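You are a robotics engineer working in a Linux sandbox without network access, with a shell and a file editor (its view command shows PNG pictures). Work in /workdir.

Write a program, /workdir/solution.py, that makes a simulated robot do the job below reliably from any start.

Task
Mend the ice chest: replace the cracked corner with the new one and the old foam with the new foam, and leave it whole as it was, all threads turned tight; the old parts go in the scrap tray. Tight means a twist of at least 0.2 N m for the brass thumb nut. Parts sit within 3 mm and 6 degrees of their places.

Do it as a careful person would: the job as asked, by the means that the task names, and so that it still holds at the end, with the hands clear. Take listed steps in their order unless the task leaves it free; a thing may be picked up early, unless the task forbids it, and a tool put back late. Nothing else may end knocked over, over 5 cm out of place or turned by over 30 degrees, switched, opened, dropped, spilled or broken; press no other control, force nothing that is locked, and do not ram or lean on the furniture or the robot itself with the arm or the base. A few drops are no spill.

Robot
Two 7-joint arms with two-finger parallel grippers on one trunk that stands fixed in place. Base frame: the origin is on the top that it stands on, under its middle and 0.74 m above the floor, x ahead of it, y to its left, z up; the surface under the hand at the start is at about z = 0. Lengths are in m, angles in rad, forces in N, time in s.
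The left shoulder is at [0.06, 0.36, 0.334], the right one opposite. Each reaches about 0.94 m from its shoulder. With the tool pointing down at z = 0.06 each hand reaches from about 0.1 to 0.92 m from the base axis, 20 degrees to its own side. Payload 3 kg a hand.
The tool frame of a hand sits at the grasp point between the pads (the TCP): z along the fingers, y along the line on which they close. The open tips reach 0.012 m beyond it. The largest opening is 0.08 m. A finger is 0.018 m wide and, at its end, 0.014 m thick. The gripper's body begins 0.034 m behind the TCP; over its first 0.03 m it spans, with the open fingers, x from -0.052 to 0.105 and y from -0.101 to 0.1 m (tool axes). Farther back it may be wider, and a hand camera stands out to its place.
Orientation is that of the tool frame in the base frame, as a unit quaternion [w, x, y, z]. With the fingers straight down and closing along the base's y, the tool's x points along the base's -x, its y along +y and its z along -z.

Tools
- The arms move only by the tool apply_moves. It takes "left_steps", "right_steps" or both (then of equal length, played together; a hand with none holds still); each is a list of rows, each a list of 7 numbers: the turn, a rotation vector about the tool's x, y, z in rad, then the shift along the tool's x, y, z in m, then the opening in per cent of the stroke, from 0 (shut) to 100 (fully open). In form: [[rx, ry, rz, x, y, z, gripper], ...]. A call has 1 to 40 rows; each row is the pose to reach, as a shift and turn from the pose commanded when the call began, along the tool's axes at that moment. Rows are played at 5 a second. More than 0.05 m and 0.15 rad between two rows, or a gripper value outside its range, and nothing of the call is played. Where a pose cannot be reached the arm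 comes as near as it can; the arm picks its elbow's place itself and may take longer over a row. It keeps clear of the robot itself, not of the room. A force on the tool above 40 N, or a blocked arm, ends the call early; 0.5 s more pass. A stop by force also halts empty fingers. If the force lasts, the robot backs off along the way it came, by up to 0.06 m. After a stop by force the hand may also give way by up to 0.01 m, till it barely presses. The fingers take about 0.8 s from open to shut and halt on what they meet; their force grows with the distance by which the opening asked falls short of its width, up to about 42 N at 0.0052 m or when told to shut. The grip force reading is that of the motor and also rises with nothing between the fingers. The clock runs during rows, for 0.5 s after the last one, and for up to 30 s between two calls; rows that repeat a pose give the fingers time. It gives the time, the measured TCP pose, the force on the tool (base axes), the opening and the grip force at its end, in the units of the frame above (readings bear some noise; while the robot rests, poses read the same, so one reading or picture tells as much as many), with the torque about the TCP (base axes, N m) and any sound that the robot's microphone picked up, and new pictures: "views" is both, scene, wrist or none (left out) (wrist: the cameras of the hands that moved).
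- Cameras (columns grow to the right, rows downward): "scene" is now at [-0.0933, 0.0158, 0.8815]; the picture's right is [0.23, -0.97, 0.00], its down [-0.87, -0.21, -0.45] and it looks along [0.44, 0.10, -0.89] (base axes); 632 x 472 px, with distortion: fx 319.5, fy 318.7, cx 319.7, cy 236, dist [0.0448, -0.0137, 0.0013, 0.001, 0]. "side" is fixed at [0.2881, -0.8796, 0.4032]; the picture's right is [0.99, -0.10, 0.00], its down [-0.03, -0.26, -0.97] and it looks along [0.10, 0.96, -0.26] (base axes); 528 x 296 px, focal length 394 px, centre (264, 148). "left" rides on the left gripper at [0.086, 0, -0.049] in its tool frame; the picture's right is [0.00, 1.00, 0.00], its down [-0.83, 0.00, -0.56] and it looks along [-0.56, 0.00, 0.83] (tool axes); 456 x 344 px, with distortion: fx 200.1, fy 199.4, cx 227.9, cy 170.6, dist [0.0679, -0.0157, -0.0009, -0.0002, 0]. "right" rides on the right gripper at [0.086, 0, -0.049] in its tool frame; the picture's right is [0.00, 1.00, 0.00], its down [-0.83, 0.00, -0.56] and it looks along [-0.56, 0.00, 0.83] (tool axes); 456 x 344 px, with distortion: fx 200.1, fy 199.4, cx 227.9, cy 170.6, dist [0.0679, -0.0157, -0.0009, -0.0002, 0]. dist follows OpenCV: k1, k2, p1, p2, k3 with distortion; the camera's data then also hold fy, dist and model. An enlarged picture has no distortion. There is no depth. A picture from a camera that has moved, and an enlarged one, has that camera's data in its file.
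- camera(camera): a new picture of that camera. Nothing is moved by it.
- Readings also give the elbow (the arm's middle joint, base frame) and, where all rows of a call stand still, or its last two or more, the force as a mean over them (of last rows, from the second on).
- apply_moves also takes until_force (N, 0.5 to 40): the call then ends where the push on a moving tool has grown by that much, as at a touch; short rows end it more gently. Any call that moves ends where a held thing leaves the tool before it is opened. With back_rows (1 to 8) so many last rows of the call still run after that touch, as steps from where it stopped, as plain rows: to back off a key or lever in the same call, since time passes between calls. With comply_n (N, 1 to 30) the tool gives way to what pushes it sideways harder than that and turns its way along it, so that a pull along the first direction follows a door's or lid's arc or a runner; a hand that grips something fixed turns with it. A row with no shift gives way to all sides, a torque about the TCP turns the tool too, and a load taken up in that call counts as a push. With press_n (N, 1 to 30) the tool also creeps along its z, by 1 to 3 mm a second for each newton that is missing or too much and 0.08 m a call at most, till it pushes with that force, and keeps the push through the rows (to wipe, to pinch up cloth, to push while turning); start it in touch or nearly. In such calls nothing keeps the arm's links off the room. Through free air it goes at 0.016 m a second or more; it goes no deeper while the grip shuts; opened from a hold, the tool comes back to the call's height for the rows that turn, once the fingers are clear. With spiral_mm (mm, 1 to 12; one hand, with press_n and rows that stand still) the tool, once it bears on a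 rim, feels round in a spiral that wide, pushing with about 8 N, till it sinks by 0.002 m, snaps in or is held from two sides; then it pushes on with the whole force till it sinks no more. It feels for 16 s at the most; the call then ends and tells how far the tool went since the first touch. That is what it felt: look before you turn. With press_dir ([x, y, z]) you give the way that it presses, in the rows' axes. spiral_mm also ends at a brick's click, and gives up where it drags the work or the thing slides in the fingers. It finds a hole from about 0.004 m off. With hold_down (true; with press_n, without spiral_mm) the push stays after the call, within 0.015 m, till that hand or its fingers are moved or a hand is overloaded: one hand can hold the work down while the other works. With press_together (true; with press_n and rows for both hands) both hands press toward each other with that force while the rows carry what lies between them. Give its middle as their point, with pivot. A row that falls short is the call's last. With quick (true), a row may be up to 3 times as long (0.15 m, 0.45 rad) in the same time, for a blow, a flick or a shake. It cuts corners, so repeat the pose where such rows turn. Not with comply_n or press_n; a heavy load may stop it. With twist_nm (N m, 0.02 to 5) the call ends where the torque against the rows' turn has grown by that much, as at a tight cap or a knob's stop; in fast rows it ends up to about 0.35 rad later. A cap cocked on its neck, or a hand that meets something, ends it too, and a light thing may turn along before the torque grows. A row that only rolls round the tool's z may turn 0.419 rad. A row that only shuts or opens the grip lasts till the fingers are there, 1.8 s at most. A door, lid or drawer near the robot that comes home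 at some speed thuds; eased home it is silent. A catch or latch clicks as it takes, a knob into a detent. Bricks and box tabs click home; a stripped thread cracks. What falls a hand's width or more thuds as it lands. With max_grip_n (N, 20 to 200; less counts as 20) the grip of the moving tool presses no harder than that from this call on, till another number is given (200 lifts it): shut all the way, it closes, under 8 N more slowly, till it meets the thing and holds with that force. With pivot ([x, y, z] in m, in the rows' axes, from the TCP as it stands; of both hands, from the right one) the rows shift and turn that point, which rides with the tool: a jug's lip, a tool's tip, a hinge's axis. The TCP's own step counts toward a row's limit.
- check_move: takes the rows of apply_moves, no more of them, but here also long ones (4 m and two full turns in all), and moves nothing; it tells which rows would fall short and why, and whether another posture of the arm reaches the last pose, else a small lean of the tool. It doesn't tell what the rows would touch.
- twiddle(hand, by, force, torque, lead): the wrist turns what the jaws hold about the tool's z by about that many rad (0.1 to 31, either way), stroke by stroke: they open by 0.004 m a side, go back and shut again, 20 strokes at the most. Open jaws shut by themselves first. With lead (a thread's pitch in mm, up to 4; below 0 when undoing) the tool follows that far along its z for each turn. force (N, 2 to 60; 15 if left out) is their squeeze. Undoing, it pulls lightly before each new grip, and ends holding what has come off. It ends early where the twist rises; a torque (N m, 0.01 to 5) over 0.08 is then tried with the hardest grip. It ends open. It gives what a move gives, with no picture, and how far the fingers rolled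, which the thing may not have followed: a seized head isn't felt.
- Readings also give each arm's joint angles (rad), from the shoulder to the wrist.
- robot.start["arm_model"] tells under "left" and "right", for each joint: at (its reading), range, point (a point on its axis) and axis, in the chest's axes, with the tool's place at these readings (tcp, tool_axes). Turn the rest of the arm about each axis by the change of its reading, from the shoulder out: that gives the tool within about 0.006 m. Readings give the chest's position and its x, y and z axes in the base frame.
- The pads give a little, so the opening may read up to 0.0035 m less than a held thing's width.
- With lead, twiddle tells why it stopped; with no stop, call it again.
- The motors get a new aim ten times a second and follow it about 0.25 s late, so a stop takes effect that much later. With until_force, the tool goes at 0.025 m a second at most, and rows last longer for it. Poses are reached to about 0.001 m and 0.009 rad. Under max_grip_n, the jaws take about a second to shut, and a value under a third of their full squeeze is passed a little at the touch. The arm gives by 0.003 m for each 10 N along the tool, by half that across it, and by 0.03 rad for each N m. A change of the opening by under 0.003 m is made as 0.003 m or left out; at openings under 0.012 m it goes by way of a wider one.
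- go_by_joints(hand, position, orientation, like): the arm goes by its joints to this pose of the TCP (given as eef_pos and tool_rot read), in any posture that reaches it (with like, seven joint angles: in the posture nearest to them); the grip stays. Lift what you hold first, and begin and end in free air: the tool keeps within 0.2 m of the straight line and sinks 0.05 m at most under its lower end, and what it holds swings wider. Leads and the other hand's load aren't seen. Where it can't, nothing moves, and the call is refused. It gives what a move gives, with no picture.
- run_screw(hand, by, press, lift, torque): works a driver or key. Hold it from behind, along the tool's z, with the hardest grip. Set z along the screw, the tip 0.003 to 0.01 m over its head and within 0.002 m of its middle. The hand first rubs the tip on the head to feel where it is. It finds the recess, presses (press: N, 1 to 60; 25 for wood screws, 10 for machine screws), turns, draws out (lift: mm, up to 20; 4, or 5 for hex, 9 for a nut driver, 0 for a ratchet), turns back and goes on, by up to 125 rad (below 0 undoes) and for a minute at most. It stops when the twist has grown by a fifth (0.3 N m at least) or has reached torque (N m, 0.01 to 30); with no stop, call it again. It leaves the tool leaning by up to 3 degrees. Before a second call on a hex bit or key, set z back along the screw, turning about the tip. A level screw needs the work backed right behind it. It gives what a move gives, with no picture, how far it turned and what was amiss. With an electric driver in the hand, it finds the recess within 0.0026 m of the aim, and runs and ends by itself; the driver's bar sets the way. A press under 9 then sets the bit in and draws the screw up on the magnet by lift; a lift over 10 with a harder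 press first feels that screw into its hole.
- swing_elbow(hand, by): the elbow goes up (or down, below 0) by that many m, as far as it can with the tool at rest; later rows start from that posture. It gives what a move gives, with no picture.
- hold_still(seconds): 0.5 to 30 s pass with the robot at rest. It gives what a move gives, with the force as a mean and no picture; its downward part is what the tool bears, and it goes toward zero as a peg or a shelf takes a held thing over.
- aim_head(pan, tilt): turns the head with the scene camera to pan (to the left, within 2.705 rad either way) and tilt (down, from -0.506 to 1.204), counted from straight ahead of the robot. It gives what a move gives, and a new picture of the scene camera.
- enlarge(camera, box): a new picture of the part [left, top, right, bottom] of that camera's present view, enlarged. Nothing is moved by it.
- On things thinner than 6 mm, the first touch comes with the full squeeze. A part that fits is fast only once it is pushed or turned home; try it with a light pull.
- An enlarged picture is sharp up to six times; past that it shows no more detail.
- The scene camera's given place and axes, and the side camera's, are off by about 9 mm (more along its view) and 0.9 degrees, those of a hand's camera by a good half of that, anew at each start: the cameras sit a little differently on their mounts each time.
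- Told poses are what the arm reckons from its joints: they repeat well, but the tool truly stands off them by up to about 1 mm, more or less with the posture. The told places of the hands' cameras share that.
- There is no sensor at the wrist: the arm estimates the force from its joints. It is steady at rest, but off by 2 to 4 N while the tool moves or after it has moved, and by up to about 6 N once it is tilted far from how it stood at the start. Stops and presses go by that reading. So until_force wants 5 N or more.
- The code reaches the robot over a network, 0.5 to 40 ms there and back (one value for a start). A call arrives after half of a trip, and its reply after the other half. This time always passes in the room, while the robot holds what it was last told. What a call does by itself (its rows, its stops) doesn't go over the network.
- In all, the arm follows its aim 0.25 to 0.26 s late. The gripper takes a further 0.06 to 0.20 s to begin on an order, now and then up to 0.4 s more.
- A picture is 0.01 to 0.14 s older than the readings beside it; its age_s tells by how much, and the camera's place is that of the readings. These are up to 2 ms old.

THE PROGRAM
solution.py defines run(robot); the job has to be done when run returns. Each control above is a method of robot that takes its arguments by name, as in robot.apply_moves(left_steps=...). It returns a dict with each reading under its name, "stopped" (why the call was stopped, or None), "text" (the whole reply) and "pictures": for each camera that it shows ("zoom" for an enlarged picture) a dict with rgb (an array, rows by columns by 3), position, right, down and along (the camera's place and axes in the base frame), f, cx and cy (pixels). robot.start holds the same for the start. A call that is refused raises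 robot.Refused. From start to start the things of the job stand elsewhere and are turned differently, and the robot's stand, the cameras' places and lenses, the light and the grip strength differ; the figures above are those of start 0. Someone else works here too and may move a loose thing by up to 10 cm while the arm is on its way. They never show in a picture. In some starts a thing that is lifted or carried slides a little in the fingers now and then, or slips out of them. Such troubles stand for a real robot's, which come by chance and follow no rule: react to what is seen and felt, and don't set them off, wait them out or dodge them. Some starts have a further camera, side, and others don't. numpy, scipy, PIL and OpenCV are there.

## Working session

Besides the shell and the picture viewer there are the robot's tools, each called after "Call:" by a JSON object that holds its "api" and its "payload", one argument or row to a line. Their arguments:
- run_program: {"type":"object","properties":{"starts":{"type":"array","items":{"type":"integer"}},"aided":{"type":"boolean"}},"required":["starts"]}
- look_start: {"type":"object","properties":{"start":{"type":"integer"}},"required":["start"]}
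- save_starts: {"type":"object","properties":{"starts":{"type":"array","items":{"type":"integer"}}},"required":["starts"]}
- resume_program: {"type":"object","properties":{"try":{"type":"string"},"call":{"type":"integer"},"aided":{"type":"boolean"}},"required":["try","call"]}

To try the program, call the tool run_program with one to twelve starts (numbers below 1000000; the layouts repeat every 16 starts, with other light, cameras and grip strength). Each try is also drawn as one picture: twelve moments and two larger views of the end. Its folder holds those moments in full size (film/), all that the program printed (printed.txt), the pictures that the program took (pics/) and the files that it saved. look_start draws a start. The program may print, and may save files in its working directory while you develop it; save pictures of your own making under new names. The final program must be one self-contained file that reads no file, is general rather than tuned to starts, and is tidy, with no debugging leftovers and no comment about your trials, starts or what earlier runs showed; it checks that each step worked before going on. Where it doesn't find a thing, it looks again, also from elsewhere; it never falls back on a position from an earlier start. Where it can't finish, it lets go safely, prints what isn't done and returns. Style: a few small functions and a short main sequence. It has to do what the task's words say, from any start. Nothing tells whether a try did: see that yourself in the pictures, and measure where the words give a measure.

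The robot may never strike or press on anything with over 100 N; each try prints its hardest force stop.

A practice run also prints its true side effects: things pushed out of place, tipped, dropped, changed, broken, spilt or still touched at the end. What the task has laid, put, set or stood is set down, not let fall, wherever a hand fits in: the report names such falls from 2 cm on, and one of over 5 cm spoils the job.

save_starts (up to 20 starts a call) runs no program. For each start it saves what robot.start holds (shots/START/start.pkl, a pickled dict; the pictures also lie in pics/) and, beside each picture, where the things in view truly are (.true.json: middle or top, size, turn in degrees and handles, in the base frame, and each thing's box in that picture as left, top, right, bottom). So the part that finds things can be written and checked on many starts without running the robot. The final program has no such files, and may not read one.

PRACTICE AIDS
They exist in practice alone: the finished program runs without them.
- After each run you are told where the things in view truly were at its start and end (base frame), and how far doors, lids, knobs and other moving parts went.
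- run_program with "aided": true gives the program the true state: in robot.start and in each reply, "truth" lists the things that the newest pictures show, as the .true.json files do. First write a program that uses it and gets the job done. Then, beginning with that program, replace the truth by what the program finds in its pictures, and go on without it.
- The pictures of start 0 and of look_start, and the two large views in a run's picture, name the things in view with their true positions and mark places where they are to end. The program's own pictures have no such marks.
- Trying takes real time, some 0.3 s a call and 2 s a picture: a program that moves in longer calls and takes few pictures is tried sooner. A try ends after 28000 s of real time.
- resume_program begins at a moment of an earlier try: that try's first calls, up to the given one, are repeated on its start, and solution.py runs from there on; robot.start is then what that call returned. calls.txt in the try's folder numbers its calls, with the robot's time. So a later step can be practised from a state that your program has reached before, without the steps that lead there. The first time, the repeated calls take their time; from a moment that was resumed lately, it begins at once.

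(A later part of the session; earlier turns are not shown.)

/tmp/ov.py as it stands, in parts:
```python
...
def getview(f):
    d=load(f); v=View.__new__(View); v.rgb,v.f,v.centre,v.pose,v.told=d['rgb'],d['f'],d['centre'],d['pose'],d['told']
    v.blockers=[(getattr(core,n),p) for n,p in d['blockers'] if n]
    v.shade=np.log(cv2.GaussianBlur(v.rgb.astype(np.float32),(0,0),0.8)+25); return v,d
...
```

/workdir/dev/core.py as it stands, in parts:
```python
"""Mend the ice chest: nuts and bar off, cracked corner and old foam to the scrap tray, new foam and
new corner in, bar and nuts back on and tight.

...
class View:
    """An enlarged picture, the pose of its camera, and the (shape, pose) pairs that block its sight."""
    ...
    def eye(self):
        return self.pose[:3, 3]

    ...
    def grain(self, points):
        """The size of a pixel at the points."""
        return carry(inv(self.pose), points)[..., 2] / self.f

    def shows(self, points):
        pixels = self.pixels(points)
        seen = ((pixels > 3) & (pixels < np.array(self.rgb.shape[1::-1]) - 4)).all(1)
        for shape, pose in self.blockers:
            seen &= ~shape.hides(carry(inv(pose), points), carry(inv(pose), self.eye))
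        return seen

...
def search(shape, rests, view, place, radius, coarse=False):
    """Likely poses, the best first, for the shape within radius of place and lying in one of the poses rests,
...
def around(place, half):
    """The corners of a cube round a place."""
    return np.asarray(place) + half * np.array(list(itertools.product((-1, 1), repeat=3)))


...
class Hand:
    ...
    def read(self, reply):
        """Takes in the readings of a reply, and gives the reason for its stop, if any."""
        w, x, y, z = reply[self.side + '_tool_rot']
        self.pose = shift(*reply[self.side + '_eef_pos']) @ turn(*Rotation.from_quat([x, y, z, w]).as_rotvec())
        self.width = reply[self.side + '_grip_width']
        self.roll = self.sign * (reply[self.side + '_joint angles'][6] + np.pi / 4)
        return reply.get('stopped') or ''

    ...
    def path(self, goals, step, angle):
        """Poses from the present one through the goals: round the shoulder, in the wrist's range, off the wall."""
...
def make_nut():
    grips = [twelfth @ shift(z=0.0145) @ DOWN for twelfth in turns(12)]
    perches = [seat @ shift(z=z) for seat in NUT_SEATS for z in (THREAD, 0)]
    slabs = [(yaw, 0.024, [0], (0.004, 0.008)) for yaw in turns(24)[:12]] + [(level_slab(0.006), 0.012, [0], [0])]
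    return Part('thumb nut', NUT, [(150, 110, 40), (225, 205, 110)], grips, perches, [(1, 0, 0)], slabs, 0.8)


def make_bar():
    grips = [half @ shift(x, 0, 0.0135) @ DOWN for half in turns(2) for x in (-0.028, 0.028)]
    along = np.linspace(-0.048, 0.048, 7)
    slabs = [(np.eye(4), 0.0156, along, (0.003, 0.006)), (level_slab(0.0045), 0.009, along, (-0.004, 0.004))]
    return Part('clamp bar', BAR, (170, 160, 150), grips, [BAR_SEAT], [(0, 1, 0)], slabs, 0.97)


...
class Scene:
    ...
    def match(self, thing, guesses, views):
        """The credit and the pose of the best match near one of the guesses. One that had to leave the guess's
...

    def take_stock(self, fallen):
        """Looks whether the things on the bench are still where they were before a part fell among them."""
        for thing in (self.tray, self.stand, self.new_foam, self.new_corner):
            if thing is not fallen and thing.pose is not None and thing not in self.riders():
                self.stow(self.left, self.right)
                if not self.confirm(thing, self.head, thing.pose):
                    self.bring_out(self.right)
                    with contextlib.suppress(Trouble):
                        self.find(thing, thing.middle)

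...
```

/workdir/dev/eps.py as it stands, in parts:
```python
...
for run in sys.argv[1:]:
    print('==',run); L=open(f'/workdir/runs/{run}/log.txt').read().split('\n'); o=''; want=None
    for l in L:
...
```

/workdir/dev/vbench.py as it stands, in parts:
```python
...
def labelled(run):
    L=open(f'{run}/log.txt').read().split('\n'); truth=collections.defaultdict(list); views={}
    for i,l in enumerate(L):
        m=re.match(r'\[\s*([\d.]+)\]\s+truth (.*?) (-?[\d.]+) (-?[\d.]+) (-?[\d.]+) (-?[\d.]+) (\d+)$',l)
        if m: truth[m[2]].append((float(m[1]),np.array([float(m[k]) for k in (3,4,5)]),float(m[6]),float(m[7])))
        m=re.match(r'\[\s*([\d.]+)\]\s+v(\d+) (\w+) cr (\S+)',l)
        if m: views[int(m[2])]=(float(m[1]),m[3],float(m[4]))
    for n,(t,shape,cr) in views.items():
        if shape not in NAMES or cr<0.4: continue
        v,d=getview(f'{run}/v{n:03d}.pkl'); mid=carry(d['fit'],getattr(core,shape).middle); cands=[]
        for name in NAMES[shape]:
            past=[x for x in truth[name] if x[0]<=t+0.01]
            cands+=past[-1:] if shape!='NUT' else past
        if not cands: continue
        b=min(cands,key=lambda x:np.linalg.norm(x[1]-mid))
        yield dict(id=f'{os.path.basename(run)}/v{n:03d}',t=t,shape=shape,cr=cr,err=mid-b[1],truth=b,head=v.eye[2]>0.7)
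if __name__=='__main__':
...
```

```bash
mkdir -p /tmp/w; cat > /workdir/dev/sb_make.py <<'EOF'
# collects views of search episodes with the true middle of the part
import sys,re,os,collections; sys.path.insert(0,'/tmp'); from ov import *
SH={'thumb nut':'NUT','clamp bar':'BAR','old foam':'FOAM','new foam':'FOAM','cracked corner':'CORNER','new corner':'CORNER'}
pos,neg=[],[]
for run in sorted(glob.glob('/workdir/runs/01[568]_*')):
    L=open(f'{run}/log.txt').read().split('\n'); last={}; ep=None; eps=[]
    for l in L:
        m=re.match(r'\[\s*([\d.]+)\]\s+truth (.*?) (-?[\d.]+) (-?[\d.]+) (-?[\d.]+) (-?[\d.]+) (\d+)$',l)
        if m:
            name=m[2].replace('brass ',''); last[name]=(float(m[1]),np.array([float(m[k]) for k in (3,4,5)]),float(m[7]))
            if ep and ep['name']==name and name!='thumb nut': ep['truth']=last[name]
        m=re.match(r'\[\s*([\d.]+)\] DROP (.*) step',l)
        if m: ep=dict(name=m[2],t=float(m[1]),views=[],truth=last.get(m[2]) if last.get(m[2],(0,))[0]>float(m[1])-4 else None); eps.append(ep)
        m=re.match(r'\[\s*([\d.]+)\]\s+v(\d+) (\w+) cr',l)
        if m and ep and m[3]==SH[ep['name']] and int(m[2]) not in ep['views']: ep['views'].append(int(m[2]))
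        if ep and ('take_stock' in l or 'put ->' in l or 'FAILED' in l):
            p=re.search(r'put -> None \(([^)]*)\)',l)
            if 'take_stock' in l: ep['views'].append(None); continue
            if p and ep['name']=='thumb nut': ep['truth']=(0,np.array([float(x) for x in p[1].split(',')])/1000+(0,0,0.006),0) if float(re.search(r' l(\S+)',l)[1])<20 else None
            ep=None
    for ep in eps:
        if ep['truth'] is None: continue
        mid=ep['truth'][1]; vs=ep['views'][:ep['views'].index(None)] if None in ep['views'] else ep['views']; widest={}; nn=0
        for n in vs:
            v,d=getview(f'{run}/v{n:03d}.pkl'); rec=dict(id=f'{os.path.basename(run)}/v{n:03d}',name=ep['name'],mid=mid,tilt=ep['truth'][2],span=float(v.grain(mid)*v.rgb.shape[1]),head=v.eye[2]>0.7)
            seen=v.shows(around(mid,0.008)+(0,0,0.008)).mean(); inside=View.shows(type('V',(),dict(pixels=v.pixels,rgb=v.rgb,blockers=[]))(),around(mid,0.02)).any()
            key=tuple(v.eye.round(3))
            if seen>0.7 and (key not in widest or widest[key]['span']<rec['span']): widest[key]=rec
            if not inside and nn<3: neg.append(rec); nn+=1
        pos+=list(widest.values())[:3]
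pickle.dump((pos,neg),open('/tmp/w/sb.pkl','wb'))
for R in (pos,neg): print(collections.Counter(r['name'] for r in R), np.histogram([r['span'] for r in R],[0,.1,.15,.2,.3,.5,9])[0])
EOF
cd /workdir/dev; OMP_NUM_THREADS=1 timeout 550 python sb_make.py
```

```text
Counter({'thumb nut': 189, 'clamp bar': 112, 'cracked corner': 92, 'new corner': 70, 'new foam': 54, 'old foam': 51}) [  2  26 102 219 164  55]
Counter({'thumb nut': 84, 'cracked corner': 49, 'new corner': 37, 'old foam': 33, 'new foam': 25, 'clamp bar': 24}) [72 68 49 44 15  4]
```

```bash
cd /workdir; wc -l src/*.py; cat src/a_geometry.py src/b_shapes.py
```

```text
  191 src/a_geometry.py
   55 src/b_shapes.py
  217 src/c_vision.py
  212 src/d_hand.py
  802 src/e_job.py
 1477 total
"""Mend the ice chest: nuts and bar off, cracked corner and old foam to the scrap tray, new foam and
new corner in, bar and nuts back on and tight.

Every thing is found by matching its known shape to the edges in a picture. Lengths are in m, angles
in rad, and a pose is a 4 x 4 matrix in the base frame.
"""
import contextlib
import itertools

import cv2
import numpy as np
from scipy.optimize import least_squares
from scipy.spatial import ConvexHull
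from scipy.spatial.transform import Rotation


class Trouble(Exception):
    """A step cannot be finished."""


# ---------------------------------------------------------------- poses

def shift(x=0.0, y=0.0, z=0.0):
    pose = np.eye(4)
    pose[:3, 3] = x, y, z
    return pose


def turn(x=0.0, y=0.0, z=0.0):
    """The pose that turns by the rotation vector (x, y, z)."""
    pose = np.eye(4)
    pose[:3, :3] = Rotation.from_rotvec([x, y, z]).as_matrix()
    return pose


def turns(count):
    """So many poses, turned evenly round z."""
    return [turn(z=2 * np.pi * k / count) for k in range(count)]


def lying(*down):
    """The attitude in which that direction of a thing points down."""
    return turn(*Rotation.align_vectors([(0, 0, -1)], [down])[0].as_rotvec())


def directions(count):
    """So many unit vectors, spread evenly."""
    z, angle = np.linspace(-1, 1, 2 * count + 1)[1::2], 2.4 * np.arange(count)
    return np.column_stack([np.sqrt(1 - z * z) * np.cos(angle), np.sqrt(1 - z * z) * np.sin(angle), z])


def inv(pose):
    return np.linalg.inv(pose)


def carry(pose, points):
    return np.asarray(points) @ pose[:3, :3].T + pose[:3, 3]


def rotvec(pose):
    return Rotation.from_matrix(pose[:3, :3]).as_rotvec()


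def heading(pose):
    """How far a nearly upright pose is turned about the vertical."""
    return np.arctan2(pose[..., 1, 0] - pose[..., 0, 1], pose[..., 0, 0] + pose[..., 1, 1])


def near(a, b, distance, angle=np.pi):
    """Whether two poses differ by no more than this."""
    return np.linalg.norm(a[:3, 3] - b[:3, 3]) <= distance and np.linalg.norm(rotvec(inv(a) @ b)) <= angle


def lean(pose):
    """How far a pose's z stands off the vertical."""
    return np.arccos(np.clip(pose[..., 2, 2], -1, 1))


def nudged(pose, step, axes):
    """The pose shifted by step[:3] and turned about its origin by step[3:], both along the given axes."""
    place = pose[:3, 3]
    return shift(*(place + axes @ step[:3])) @ turn(*(axes @ step[3:6])) @ shift(*-place) @ pose


UP = np.array([0.0, 0.0, 1.0])
DOWN = turn(y=np.pi)  # the tool with its fingers straight down


# ---------------------------------------------------------------- shapes

def block(xs, ys, zs, radius=0.0, bevel=(0.0, 0.0)):
    """Corners of a box with rounded upright edges (one radius or four) and bevels at bottom and top."""
    points = []
    levels = [(zs[0], bevel[0]), (zs[0] + bevel[0], 0), (zs[1] - bevel[1], 0), (zs[1], bevel[1])]
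    for k, r in enumerate(np.broadcast_to(radius, 4)):
        side = np.array([(1, 1), (-1, 1), (-1, -1), (1, -1)][k])
        corner = np.array([xs[int(side[0] > 0)], ys[int(side[1] > 0)]])
        for (z, inset), angle in itertools.product(levels, np.linspace(k, k + 1, 6) * np.pi / 2):
            arc = max(r - inset, 0) * np.array([np.cos(angle), np.sin(angle)])
            points.append([*(corner - side * max(r, inset) + arc), z])
    return np.array(points)


def disc(radius, zs, bevel=(0.0, 0.0)):
    return block((-radius, radius), (-radius, radius), zs, radius, bevel)


def cut(points, low=(-1, -1, -1), high=(1, 1, 1)):
    return np.clip(points, low, high)


def hole(x, z, radius, facing):
    """Edge samples round the mouth of a hole in a face that looks up (1) or down (-1)."""
    angles = np.arange(16) * np.pi / 8
    return [[x + radius * c, radius * s, z, -s, c, 0, 0, 0, facing, 0, 0, facing, radius * np.pi / 8, 1]
            for c, s in zip(np.cos(angles), np.sin(angles))]


def hull_edges(hull, spacing):
    """Samples along the edges of a hull: point, direction, both face normals, length, sharpness."""
    samples = []
    for face, corners in enumerate(hull.simplices):
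        for k, other in enumerate(hull.neighbors[face]):
            one, two = hull.equations[face, :3], hull.equations[other, :3]
            if other > face and one @ two < 0.999:
                a, b = hull.points[np.delete(corners, k)]
                length = np.linalg.norm(b - a)
                count = int(np.ceil(length / spacing))
                samples += [[*(a + (b - a) * (i + 0.5) / count), *((b - a) / length), *one, *two,
                             length / count, one @ two < 0.5] for i in range(count)]
    return samples


class Shape:
    """A solid made of convex pieces, with samples along the edges that a camera may see."""

    def __init__(self, pieces, holes=(), spacing=0.002):
        self.pieces, self.holes = list(pieces), list(holes)
        hulls = [ConvexHull(np.unique(piece.round(7), axis=0)) for piece in pieces]
        self.planes = [np.unique(hull.equations.round(6), axis=0) for hull in hulls]
        self.corners = np.vstack([hull.points[hull.vertices] for hull in hulls])
        self.middle, self.size = (self.corners.min(0) + self.corners.max(0)) / 2, np.ptp(self.corners, axis=0)
        self.heart = (self.pieces[0].min(0) + self.pieces[0].max(0)) / 2  # the middle of its main piece
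        edges = np.array([sample for hull in hulls for sample in hull_edges(hull, spacing)])
        point, one, two = edges[:, :3], 4e-4 * edges[:, 6:9], 4e-4 * edges[:, 9:12]
        seam = (self.gap(point + one + two) > 0) & (
            (self.gap(point + one - two) < 0) | (self.gap(point - one + two) < 0))
        self.edges = np.vstack([edges[~seam], np.reshape(holes, (-1, 14))])

    def gap(self, points):
        """Roughly how far the points lie outside the solid; negative inside."""
        return np.min([(points @ p[:, :3].T + p[:, 3]).max(1) for p in self.planes], axis=0)

    def meets(self, other, pose, margin):
        """Whether another solid, which has that pose in this one's frame, comes within the margin of it."""
        own = carry(inv(pose), self.edges[:, :3])
        if (abs(other.middle.clip(own.min(0), own.max(0)) - other.middle) > other.size / 2 + margin).any():
            return False
        return min(other.gap(own).min(), self.gap(carry(pose, other.corners)).min()) < margin

    def resting(self, attitude):
        """The pose in which the solid lies in that attitude on the level plane, with its middle over the origin."""
        x, y, _ = carry(attitude, self.middle)
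        return shift(-x, -y, -carry(attitude, self.corners)[:, 2].min()) @ attitude

    def hides(self, points, eye):
        """Which of the points this solid hides from the eye."""
        hidden = np.zeros(len(points), bool)
        for p in self.planes:
            outside, rate = points @ p[:, :3].T + p[:, 3] + 2e-4, (eye - points) @ p[:, :3].T
            crossing = -outside / np.where(rate == 0, 1e-12, rate)
            enters, leaves = np.where(rate < 0, crossing, 0).max(1), np.where(rate >= 0, crossing, 1).min(1)
            hidden |= np.maximum(enters, 0) < np.minimum(leaves, 1)
        return hidden

    def outline(self, pose, view):
        """Points, directions and lengths of the silhouette and the sharp edges that the view shows."""
        eye = carry(inv(pose), view.eye)
        sight = eye - self.edges[:, :3]
        one, two = ((self.edges[:, k:k + 3] * sight).sum(1) > 0 for k in (6, 9))
        edges = self.edges[(one != two) | (one & two & (self.edges[:, 13] > 0))]
        edges = edges[~self.hides(edges[:, :3], eye)]
        edges = edges[view.shows(carry(pose, edges[:, :3]))]
        return edges[:, :3], edges[:, 3:6], edges[:, 12]


def joined(placed):
    """One shape from (shape, pose) pairs."""
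    return Shape([carry(pose, piece) for shape, pose in placed for piece in shape.pieces], spacing=0.003)


def corner_wall(zs):
    """The pieces of the rounded L-shaped wall that the pocket and the corner's skirt both have."""
    rims = [[(-0.0205, -0.0105 - r)] + [(0.0105 + r * np.sin(a), -0.0105 - r * np.cos(a))
                                        for a in np.linspace(0, np.pi / 2, 4)] + [(0.0105 + r, 0.0205)]
            for r in (0.010, 0.014)]
    return [np.array([(*xy, z) for rim in rims for xy in rim[k:k + 2] for z in zs]) for k in range(5)]


# The chest's frame lies on the bench under its middle, with the broken corner at +x, -y.
DECK = 0.152  # height of the upturned bottom of the chest
STUDS = [shift(0.0439, -0.0611, DECK), shift(0.1061, 0.0011, DECK)]
NUT_SEATS = [stud @ shift(z=0.012) for stud in STUDS]
THREAD = 0.006  # how far above its seat a nut leaves the thread
BAR_SEAT = shift(0.075, -0.03, DECK + 0.003) @ turn(z=np.pi / 4)
CORNER_SEAT = shift(0.1105, -0.0655, DECK)
FOAM_SEAT = shift(0.1105, -0.0655, 0.116)

BAND = block((-0.135, 0.135), (-0.09, 0.09), (0.106, DECK), 0.014, (0, 0.0015))
FOOT = block((-0.024, 0.024), (-0.024, 0.024), (DECK, 0.178), 0.013, (0, 0.002))
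CHEST = Shape([cut(BAND, high=(1, 1, 0.116)), cut(BAND, (-1, -1, 0.116), (0.09, 1, 1)),
               cut(BAND, (0.09, -0.045, 0.116))]
              + [carry(FOAM_SEAT, piece) for piece in corner_wall((0, 0.01))]
              + [FOOT + (0.1095 * x, 0.064 * y, 0) for x, y in ((1, 1), (-1, 1), (-1, -1))]
              + [carry(stud, piece) for stud in STUDS
                 for piece in (disc(0.008, (0, 0.003)), disc(0.003, (0.003, 0.021), (0, 0.0013)))])
NUT = Shape([disc(0.012, (0, 0.012))], hole(0, 0.012, 0.004, 1) + hole(0, 0, 0.004, -1))
BAR = Shape([block((-0.055, 0.055), (-0.0078, 0.0078), (0, 0.009))],
            sum((hole(x, z, 0.004, up) for x in (-0.044, 0.044) for z, up in ((0, -1), (0.009, 1))), []))
FOAM = Shape([block((-0.02, 0.02), (-0.02, 0.02), (0, 0.056), 0.009, (0.003, 0.003))])
TONGUE = [(x, y, z) for x, half in ((0.02, 0.016), (0.0615, 0.0125)) for y in (-half, half) for z in (0, 0.003)]
CORNER = Shape([block((-0.0245, 0.0245), (-0.0245, 0.0245), (0, 0.025), (0, 0, 0, 0.014), (0, 0.001)),
                carry(turn(z=0.75 * np.pi), TONGUE)] + corner_wall((-0.026, 0)))
TRAY = Shape([block((-0.097, 0.097), (-0.0595, 0.0595), (0, 0.004), 0.007)]
             + [carry(half, wall) for half in turns(2) for wall in (
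                 block((0.097, 0.1), (-0.056, 0.056), (0, 0.03)), block((-0.094, 0.094), (0.0595, 0.0625), (0, 0.03)))])
POST = block((-0.018, 0.018), (-0.018, 0.018), (0.004, 0.058), 0.008, (0, 0.002))
STAND = Shape([block((-0.097, 0.097), (-0.032, 0.032), (0, 0.004)), POST + (0.059, 0, 0), POST - (0.045, 0, 0)])
BENCH = Shape([block((-1, 1), (-1, 1), (-0.5, 0))], spacing=1)
BODY = Shape([block((-0.137, 0.137), (-0.092, 0.092), (0, 0.106), 0.014),  # of the chest, with handles and latch
              block((-0.15, 0.15), (-0.044, 0.044), (0.055, 0.09)), block((-0.018, 0.018), (-0.1, 0), (0.015, 0.055))],
             spacing=0.01)
ARM_FOOT = Shape([disc(0.08, (0, 0.3))], spacing=0.05)
TRUNK = Shape([np.vstack([disc(0.04, (0, 0.08)), disc(0.02, (0.3, 0.31)) - (0.02, 0, 0)])], spacing=0.05)
WALL = 0.75  # x of the wall behind the bench, against which a leaflet leans behind the tray
LEAFLET = Shape([np.array([(x, y, z) for x, z in ((0.535, 0), (WALL, 0), (WALL, 0.27)) for y in (-0.27, 0.27)])],
                spacing=0.1)
FINGER = Shape([block((-0.009, 0.009), (0, 0.014), (-0.01, 0.012)),
                np.vstack([block((-0.009, 0.009), (0.002, 0.015), (-0.01, -0.009)),
                           block((-0.011, 0.011), (0.012, 0.028), (-0.036, -0.026))])], spacing=0.004)
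PALM = Shape([block((-0.053, 0.036), (-0.105, 0.105), (-0.16, -0.031)),
              block((0.036, 0.109), (-0.02, 0.02), (-0.1, -0.029))], spacing=0.015)
WRIST = Shape([block((-0.06, 0.16), (-0.09, 0.09), (-0.3, -0.15), 0.05)], spacing=0.03)  # x toward the shoulder
BULK = np.vstack([PALM.corners, disc(0.08, (-0.32, -0.15))])  # the outermost points of hand and wrist
```

```bash
cd /workdir; cat src/c_vision.py
```

```text
# ---------------------------------------------------------------- seeing

# How far off a pose may be, along and about x, y and z: that of a thing on a known level, of the same through
# a camera that is off, of one that may be leaning on something, and (in the tool's axes) of one between the pads.
FLAT = (0.01, 0.01, 0, 0, 0, 0.1)
SEEMING = (0.015, 0.015, 0.015, 0.015, 0.015, 0.1)
ASKEW = (0.01, 0.01, 0.01, 0.25, 0.25, 0.15)
IN_HAND = (0.004, 0.0005, 0.004, 0.01, 0.15, 0.01)


class View:
    """An enlarged picture, the pose of its camera, and the (shape, pose) pairs that block its sight."""

    def __init__(self, picture, correction=np.eye(4), blockers=()):
        self.rgb, self.f = picture['rgb'], picture['f']
        self.centre = np.array([picture['cx'], picture['cy']])
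        self.told, self.blockers = camera_pose(picture), list(blockers)
        self.pose = self.told @ correction
        self.shade = np.log(cv2.GaussianBlur(self.rgb.astype(np.float32), (0, 0), 0.8) + 25)

    @property
    def eye(self):
        return self.pose[:3, 3]

    def pixels(self, points, pose=None):
        local = carry(inv(self.pose if pose is None else pose), points)
        return self.centre + self.f * local[..., :2] / np.maximum(local[..., 2:], 1e-3)

    def grain(self, points):
        """The size of a pixel at the points."""
        return carry(inv(self.pose), points)[..., 2] / self.f

    def shows(self, points):
        pixels = self.pixels(points)
        seen = ((pixels > 3) & (pixels < np.array(self.rgb.shape[1::-1]) - 4)).all(1)
        for shape, pose in self.blockers:
            seen &= ~shape.hides(carry(inv(pose), points), carry(inv(pose), self.eye))
        return seen

    def flatten(self, points, height):
        """Where the lines of sight through the points meet the level plane at that height."""
        return self.eye + (points - self.eye) * (height - self.eye[2]) / (points[..., 2:] - self.eye[2])

    def levelled(self, pose, point):
        """The pose, set upright on the bench so that this point of its frame stays where it is seen."""
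        return shift(*self.flatten(carry(pose, point), point[2])) @ turn(z=heading(pose)) @ shift(*-point)

    def raised(self, pose, point, level):
        """The pose, brought along the line of sight till this point of its frame is no lower than the level."""
        point = carry(pose, point)
        return shift(*(self.flatten(point, max(level, point[2])) - point)) @ pose

    def plan(self, image, middle, half, cell):
        """The image as a map of the level plane through middle; rows run along y, columns along x."""
        x, y = np.meshgrid(*[np.arange(-half, half + 1) * cell] * 2)
        blur = max(0.3, 0.5 * cell / self.grain(middle))
        return sample(cv2.GaussianBlur(image, (0, 0), blur), self.pixels(middle + np.dstack([x, y, 0 * x])))


def camera_pose(picture):
    pose = shift(*picture['position'])
    pose[:3, :3] = Rotation.from_matrix(np.transpose([picture[k] for k in ('right', 'down', 'along')])).as_matrix()
    return pose


def sample(image, pixels):
    return cv2.remap(image, pixels.astype(np.float32), None, cv2.INTER_LINEAR, borderMode=cv2.BORDER_REPLICATE)


def edge_matches(shape, pose, view, reach):
    """For each visible edge sample: its point, its normal in the picture, the pixel of the likeliest
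    edge within reach, how clear that edge is (0 to 1), and the sample's length."""
    points, directions, lengths = shape.outline(pose, view)
    if len(points) < 8:
        return np.zeros((1, 3)), np.zeros((1, 2)), np.zeros((1, 2)), np.zeros(1), np.ones(1)
    placed = carry(pose, points)
    pixels = view.pixels(placed)
    along = view.pixels(carry(pose, points + 1e-4 * directions)) - pixels
    along /= np.linalg.norm(along, axis=1, keepdims=True) + 1e-9
    normals = along[:, ::-1] * (1, -1)
    span = np.clip(reach / view.grain(placed), 2, 40)
    steps = np.arange(-np.ceil(span.max()) - 2, np.ceil(span.max()) + 2.1, 0.5)
    lines = pixels[:, None] + steps[:, None] * normals[:, None]
    profile = np.mean([sample(view.shade, lines + k * along[:, None]) for k in (-2, 0, 2)], axis=0)
    steps, slope = steps[2:-2], np.linalg.norm(profile[:, 4:] - profile[:, :-4], axis=2)
    peak = (slope >= np.roll(slope, 1, 1)) & (slope >= np.roll(slope, -1, 1)) & (abs(steps) <= span[:, None])
    merit = peak * np.sqrt(slope) * np.exp(-(steps / span[:, None]) ** 2)
    rows, best = np.arange(len(points)), merit.argmax(1).clip(1, len(steps) - 2)
    before, top, after = (slope[rows, best + k] for k in (-1, 0, 1))
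    offset = steps[best] + 0.25 * np.clip((after - before) / (2 * top - before - after + 1e-9), -1, 1)
    clarity = np.clip((top - 0.02) / 0.06, 0, 1) * (merit.max(1) > 0)
    return points, normals, pixels + offset[:, None] * normals, clarity, lengths


def support(shape, pose, view):
    """The share and the length of the shape's visible outline that lies on an edge in the picture. The length
    counts only so far as the edges run in more than one direction."""
    tolerance = max(0.0008, 1.5 * view.grain(pose[:3, 3]))
    points, normals, found, clarity, lengths = edge_matches(shape, pose, view, 2 * tolerance)
    placed = carry(pose, points)
    miss = np.linalg.norm(view.pixels(placed) - found, axis=1) * view.grain(placed)
    borne = lengths * clarity * np.exp(-(miss / tolerance) ** 2)
    across = max(np.linalg.eigvalsh(normals.T * borne @ normals)[0], 0)
    return borne.sum() / lengths.sum(), min(borne.sum(), 4.5 * across)


def fit(shape, pose, views, slack, reach=0.004, axes=np.eye(3), mount=np.zeros(6)):
    """Moves the pose till the shape's edges lie on those of the views. slack tells how far it may be off,
    along and about the axes, and mount the same for the camera, whose pose is corrected in the views."""
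    spread = np.concatenate([slack, mount])
    free, first, x = spread > 0, [view.pose for view in views], np.zeros(np.count_nonzero(spread))

    def poses(values):
        step = np.zeros(12)
        step[free] = values * spread[free]
        return nudged(pose, step[:6], axes), [start @ shift(*step[6:9]) @ turn(*step[9:]) for start in first]

    def misses(values):
        moved, cameras = poses(values)
        return np.concatenate([((view.pixels(carry(moved, points), camera) - found) * normals).sum(1) * scale
                               for view, camera, (points, normals, found, scale) in zip(views, cameras, matches)]
                              + [values])

    def loss(squares):
        tame = 1 / (1 + squares)
        terms = weights * np.array([np.log1p(squares), tame, -tame ** 2])
        terms[:, -len(x):] = squares[-len(x):], np.ones(len(x)), np.zeros(len(x))
        return terms

    for span in np.geomspace(reach, 0.001, 5):
        moved, matches, weights = poses(x)[0], [], []
        for view in views:
            points, normals, found, clarity, lengths = edge_matches(shape, moved, view, span)
            grain = view.grain(carry(moved, points))
            matches.append((points, normals, found, grain / np.maximum(span / 3, 0.7 * grain)))
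            weights.append(clarity * lengths / 0.004)
        weights = np.concatenate(weights + [np.ones(len(x))])
        x = least_squares(misses, x, loss=loss, max_nfev=12).x
        for view, camera in zip(views, poses(x)[1]):
            view.pose = camera
    return poses(x)[0]


def likeness(shade, colours):
    """How like one of the colours each pixel is, from 0 to 1; hue counts for more than brightness."""
    miss = shade[..., None, :] - np.log(np.array(colours, np.float32).reshape(-1, 3) + 25)
    brighter = miss.mean(-1)
    return np.exp(-((miss - brighter[..., None]) ** 2).sum(-1) / 0.14 ** 2 - (brighter / 0.6) ** 2).max(-1)


def credit(shape, pose, view, colour):
    """From 0 to 1, how surely the view shows the shape there: by its edges, if enough of them are in sight
    and the colour just inside them is right."""
    share, length = support(shape, pose, view)
    if length == 0:
        return 0.0
    points = carry(pose, 0.85 * shape.outline(pose, view)[0] + 0.15 * shape.middle)
    tint = likeness(sample(view.shade, view.pixels(points)[None]), colour).mean()
    return share * min(1, tint / 0.12) * min(1, length / shape.size.sum())


def likeliest(matches, least=0.0):
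    """The best of the (credit, pose) pairs, of which no more are drawn once one is plain; no pose if none has
    the least credit."""
    best = least, None
    for match in matches:
        best = max(best, match, key=lambda pair: pair[0])
        if best[0] > 0.84:
            break
    return best


def blobs(view, colour, width):
    """Points on the lines of sight to patches of that colour and width (in pixels), the clearest first."""
    scale = min(1, 16 / width)
    like = cv2.resize(likeness(view.shade, colour), None, fx=scale, fy=scale, interpolation=cv2.INTER_AREA)
    merit = cv2.GaussianBlur(like, (0, 0), width * scale / 4) - cv2.GaussianBlur(like, (0, 0), width * scale * 0.8)
    rows, columns = np.nonzero((merit == cv2.dilate(merit, np.ones((15, 15)))) & (merit > 0.06))
    rays = ((np.column_stack([columns, rows]) + 0.5) / scale - view.centre) / view.f
    return carry(view.pose, np.column_stack([rays, np.ones(len(rays))]))[np.argsort(-merit[rows, columns])]


def edge_map(view, middle, half, cell):
    """A map of the edges round middle, as the cosine and sine of twice their direction."""
    image = view.plan(view.shade, middle, half, cell)
    dx, dy = (cv2.Sobel(image, cv2.CV_32F, *order, scale=0.25) for order in ((1, 0), (0, 1)))
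    power = (dx * dx + dy * dy).sum(2, keepdims=True) + 0.1 ** 2
    return cv2.GaussianBlur(np.dstack([(dy * dy - dx * dx).sum(2), -2 * (dx * dy).sum(2)]) / power, (0, 0), 1)


def search(shape, rests, view, place, radius, coarse=False):
    """Likely poses, the best first, for the shape within radius of place and lying in one of the poses rests,
    or only roughly so if the search is coarse."""
    size, (cells, tried, slack) = shape.size.max(), (35, 24, ASKEW) if coarse else (70, 6, FLAT)
    cell, guesses = max(size / cells, radius / 80), []
    wide, far = int(1.1 * size / cell), int(radius / cell) + 1
    height = np.mean([np.quantile(carry(rest, shape.corners)[:, 2], 0.7) for rest in rests])
    middle = np.array([place[0], place[1], height])
    edges = edge_map(view, middle, wide + far, cell)
    for rest in rests:
        pose = shift(place[0], place[1]) @ rest
        points, directions, lengths = shape.outline(pose, view)
        if len(points) < 8:
            continue
        flat = view.flatten(carry(pose, points), height)
        along = view.flatten(carry(pose, points + 1e-4 * directions), height) - flat
        angle = 2 * np.arctan2(along[:, 1], along[:, 0])
        column, row = np.clip(np.rint((flat - middle)[:, :2] / cell), -wide, wide).astype(int).T + wide
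        pattern = np.zeros((2 * wide + 1, 2 * wide + 1, 2), np.float32)
        np.add.at(pattern, (row, column), lengths[:, None] * np.column_stack([np.cos(angle), np.sin(angle)]))
        _, score, _, spot = cv2.minMaxLoc(cv2.matchTemplate(edges, pattern, cv2.TM_CCORR))
        guesses.append((score / np.sqrt(lengths.sum()), shift(*(np.array(spot) - far) * cell) @ pose))
    guesses.sort(key=lambda guess: -guess[0])
    poses = [fit(shape, guess, [view], slack, 3 * cell) for _, guess in guesses[:tried]]
    return sorted(poses, key=lambda pose: -np.prod(support(shape, pose, view)))
```

```bash
cd /workdir; cat src/d_hand.py
```

```text
# ---------------------------------------------------------------- the robot

TRAVEL = 0.25  # height of the TCP at which the hand passes over everything
TOUCH = 12  # force that ends a move toward something, in N


def around(place, half):
    """The corners of a cube round a place."""
    return np.asarray(place) + half * np.array(list(itertools.product((-1, 1), repeat=3)))


def enlarged(robot, camera, lens, pose, points):
    """A picture from the camera at that pose, enlarged to the box round the points."""
    local = carry(inv(pose), points)
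    rays = local[:, :2] / np.maximum(local[:, 2:], 0.02)
    bulge = 1 + lens.get('dist', [0])[0] * np.minimum((rays ** 2).sum(1, keepdims=True), 1.5)
    pixels = (lens['cx'], lens['cy']) + lens['f'] * rays * bulge
    size = np.array(lens['rgb'].shape[1::-1])
    low = np.clip(pixels.min(0), 0, size - 40)
    box = [int(edge) for edge in (*low, *np.clip(pixels.max(0), low + 40, size))]
    return robot.enlarge(camera=camera, box=box)['pictures']['zoom']


def high(pose):
    """The pose, raised to the height for travelling."""
    return shift(z=max(TRAVEL - pose[2, 3], 0)) @ pose


def off_wall(poses):
    """How far the hand keeps from the wall at these tool poses."""
    return WALL - (poses[..., 0, :3] @ BULK.T).max(-1) - poses[..., 0, 3]


def standoff(pose):
    """The pose from which the hand looks at what it will grip, or has gripped, at that pose."""
    return shift(z=0.04) @ pose @ shift(z=-0.03)


class Head:
    """The scene camera, aimed at the bench."""

    def __init__(self, robot):
        self.robot, self.correction = robot, np.eye(4)
        self.lens = robot.aim_head(pan=0.05, tilt=1.17)['pictures']['scene']

    def look(self, points, blockers):
        picture = enlarged(self.robot, 'scene', self.lens, camera_pose(self.lens) @ self.correction, points)
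        return View(picture, self.correction, blockers)


class Hand:
    """One arm with its gripper and its camera."""

    def __init__(self, robot, side):
        self.robot, self.side, self.sign = robot, side, 1 if side == 'left' else -1
        self.read(robot.start)
        self.shoulder = np.array(robot.start['arm_model'][side]['point'][0][:2])
        self.opening = min(self.width, 0.08)
        self.lens = robot.start['pictures'][side]
        self.mount = inv(self.pose) @ camera_pose(self.lens)
        self.correction, self.calibrated = np.eye(4), False
        self.load = []  # the shape of what it holds, with its pose in the tool frame
        self.spurned = []  # tool poses that it has failed to get to, or to grip at

    def read(self, reply):
        """Takes in the readings of a reply, and gives the reason for its stop, if any."""
        w, x, y, z = reply[self.side + '_tool_rot']
        self.pose = shift(*reply[self.side + '_eef_pos']) @ turn(*Rotation.from_quat([x, y, z, w]).as_rotvec())
        self.width = reply[self.side + '_grip_width']
        self.roll = self.sign * (reply[self.side + '_joint angles'][6] + np.pi / 4)
        return reply.get('stopped') or ''

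    def polar(self, pose):
        """A tool pose as distance and bearing from the shoulder, height, and the wrist's roll off its middle."""
        x, y = (pose[..., :2, 3] - self.shoulder).T
        roll, least = heading(pose @ DOWN) - np.arctan2(y, x) + self.sign * np.pi / 4, self.roll / 7 - np.pi
        return np.array([np.hypot(x, y), np.arctan2(y, x), pose[..., 2, 3], (roll - least) % (2 * np.pi) + least])

    def upright(self, reach, bearing, height, roll):
        """The tool pose, fingers down, that has these polar values."""
        x, y = self.shoulder + reach * np.array([np.cos(bearing), np.sin(bearing)])
        return shift(x, y, height) @ turn(z=bearing + roll - self.sign * np.pi / 4) @ DOWN

    def over(self, place, height, roll):
        """The upright tool pose over a place, or as near to it as the arm comes with ease."""
        reach, bearing, _, _ = self.polar(shift(*place) @ DOWN)
        return self.upright(np.clip(reach, 0.34, 0.72), bearing, height, roll)

    def strain(self, poses):
        """How awkward the tool poses are for this arm; infinite where one is plainly out of reach."""
        tilt, roll, wrist = lean(poses @ DOWN), self.polar(poses)[3], self.polar(poses @ shift(z=-0.21))[0]
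        lowest = (poses[..., 2, :3] @ PALM.corners.T).min(-1) + poses[..., 2, 3]
        reached = (tilt < 1.1) & (abs(roll) < 2.7) & (wrist > 0.27) & (wrist < 0.8)
        free = (lowest > 0) & (off_wall(poses) > 0.035)
        return np.where(reached & free, 2 * tilt + 2 * np.maximum(tilt - 0.5, 0) + (roll / 2.6) ** 4, np.inf)

    def path(self, goals, step, angle):
        """Poses from the present one through the goals: round the shoulder, in the wrist's range, off the wall."""
        poses = [self.pose]
        for goal in goals:
            a, b = self.polar(poses[-1]), self.polar(goal)
            lean_a, lean_b = (rotvec(inv(self.upright(*p)) @ pose) for p, pose in ((a, poses[-1]), (b, goal)))
            span = np.linalg.norm((b - a)[:3] * (1, max(a[0], b[0]), 1))
            swing = abs(b[1] + b[3] - a[1] - a[3]) + np.linalg.norm(lean_b - lean_a)
            count = int(max(span / step, swing / angle)) + 1
            poses += [self.upright(*(a + (b - a) * s)) @ turn(*(lean_a + (lean_b - lean_a) * s))
                      for s in np.arange(1, count + 1) / count]
        return [shift(min(off_wall(pose) - 0.008, 0)) @ pose for pose in poses[1:]]

    def rows(self, poses):
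        """The poses as rows from the present one, with turns that run on past half a circle."""
        rows = [[0.0] * 7]
        for pose in poses:
            step = inv(self.pose) @ pose
            short = rotvec(step)
            long = short * (1 - 2 * np.pi / max(np.linalg.norm(short), 1e-6))
            swing = min(short, long, key=lambda vector: np.linalg.norm(vector - rows[-1][:3]))
            rows.append([*swing.tolist(), *step[:3, 3].tolist(), self.opening / 0.0008])
        return {self.side + '_steps': rows[1:]}

    def reaches(self, *goals):
        try:
            return 'fall short' not in self.robot.check_move(**self.rows(self.path(goals, 0.2, 0.6)))['text']
        except self.robot.Refused:
            return False

    def go(self, *goals, step=0.04, **limits):
        """Moves through the goals, and tells whether it got to the last one without a stop."""
        poses = self.path(goals, step, 0.11)
        poses.append(poses[-1])
        for batch in (poses[first:first + 20] for first in range(0, len(poses), 20)):
            stop = self.read(self.robot.apply_moves(**self.rows(batch), **limits))
            if stop or not near(self.pose, batch[-1], 0.006, 0.035):
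                return False
        return True

    def travel(self, goal):
        """Goes up, across and down to the goal, or straight to one that is near by."""
        if near(self.pose, goal, 0.06, 0.2):
            return self.go(goal)
        return self.go(high(self.pose), high(goal), goal)

    def swing(self, bearing):
        """Takes the arm high and round its shoulder to that bearing, with the elbow upright."""
        self.go(high(self.pose))
        now = self.polar(self.pose)[1]
        for angle in np.linspace(now, bearing, int(abs(bearing - now) / 1.2) + 2):
            pose = self.upright(0.52 if abs(angle) > 2 else 0.4, angle, 0.45, 0)
            with contextlib.suppress(self.robot.Refused):
                self.read(self.robot.go_by_joints(
                    hand=self.side, position=pose[:3, 3].tolist(),
                    orientation=np.roll(Rotation.from_matrix(pose[:3, :3]).as_quat(), 1).tolist(),
                    like=[float(-self.sign * angle), -0.3, 0, 2.2, 0, 1.2, -0.8]))

    def go_home(self):
        """Takes the arm to the posture from which it gets everywhere best, and tells whether it was elsewhere."""
        away = not near(self.pose, self.upright(0.4, -0.8 * self.sign, 0.45, 0), 0.02, 0.2)
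        if away:
            self.swing(-0.8 * self.sign)
        return away

    @property
    def stowed(self):
        return abs(self.polar(self.pose)[1]) > 2.2

    @property
    def holding(self):
        return self.opening == 0 and self.width > 0.0015

    def jaws(self, opening, force=200):
        self.opening = opening
        self.read(self.robot.apply_moves(**self.rows([self.pose] * 3), max_grip_n=force))

    def twiddle(self, **how):
        """Turns a nut and gives the reason for the stop, if any. Unless the nut has come off, the hand ends open
        and rolled as it began."""
        start, stop = self.pose, self.read(self.robot.twiddle(hand=self.side, force=40, **how))
        self.opening = 0 if 'come off' in stop else max(self.width, 0.036)
        if self.opening:
            self.go(shift(*(self.pose - start)[:3, 3]) @ start)
        return stop

    def let_go(self, opening):
        """Opens the fingers and draws back to where the camera sees what they held."""
        self.jaws(min(max(opening, self.width + 0.008), 0.08))
        self.load = []
        self.go(self.pose @ shift(z=-0.03), standoff(self.pose))

    def fingers(self, opening):
        return [(FINGER, half @ shift(y=opening / 2)) for half in turns(2)] + self.load

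    def clears(self, pose, opening, solids, margin=0.0):
        """Whether the hand at that pose, with its load, keeps that far from the (shape, pose) pairs."""
        x, y, _ = carry(inv(pose), [*self.shoulder, pose[2, 3]])
        limbs = self.fingers(opening) + [(PALM, np.eye(4)), (WRIST, turn(z=np.arctan2(y, x)))]
        return not any(limb.meets(shape, inv(pose @ offset) @ where, margin)
                       for shape, where in solids for limb, offset in limbs)

    def in_the_way(self, pose):
        """What hides things from its camera, of the hand at that pose."""
        return [(shape, pose @ offset) for shape, offset in self.fingers(self.width)]

    def would_see(self, pose, points, blockers):
        """The share of the points that its camera would show, with the hand at that pose."""
        view = View(self.lens, blockers=blockers + self.in_the_way(pose))
        view.pose = pose @ self.mount
        return view.shows(points).mean()

    def look(self, points, blockers):
        picture = enlarged(self.robot, self.side, self.lens, self.pose @ self.mount, points)
        self.pose = camera_pose(picture) @ inv(self.mount)
        return View(picture, self.correction, blockers + self.in_the_way(self.pose))
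```

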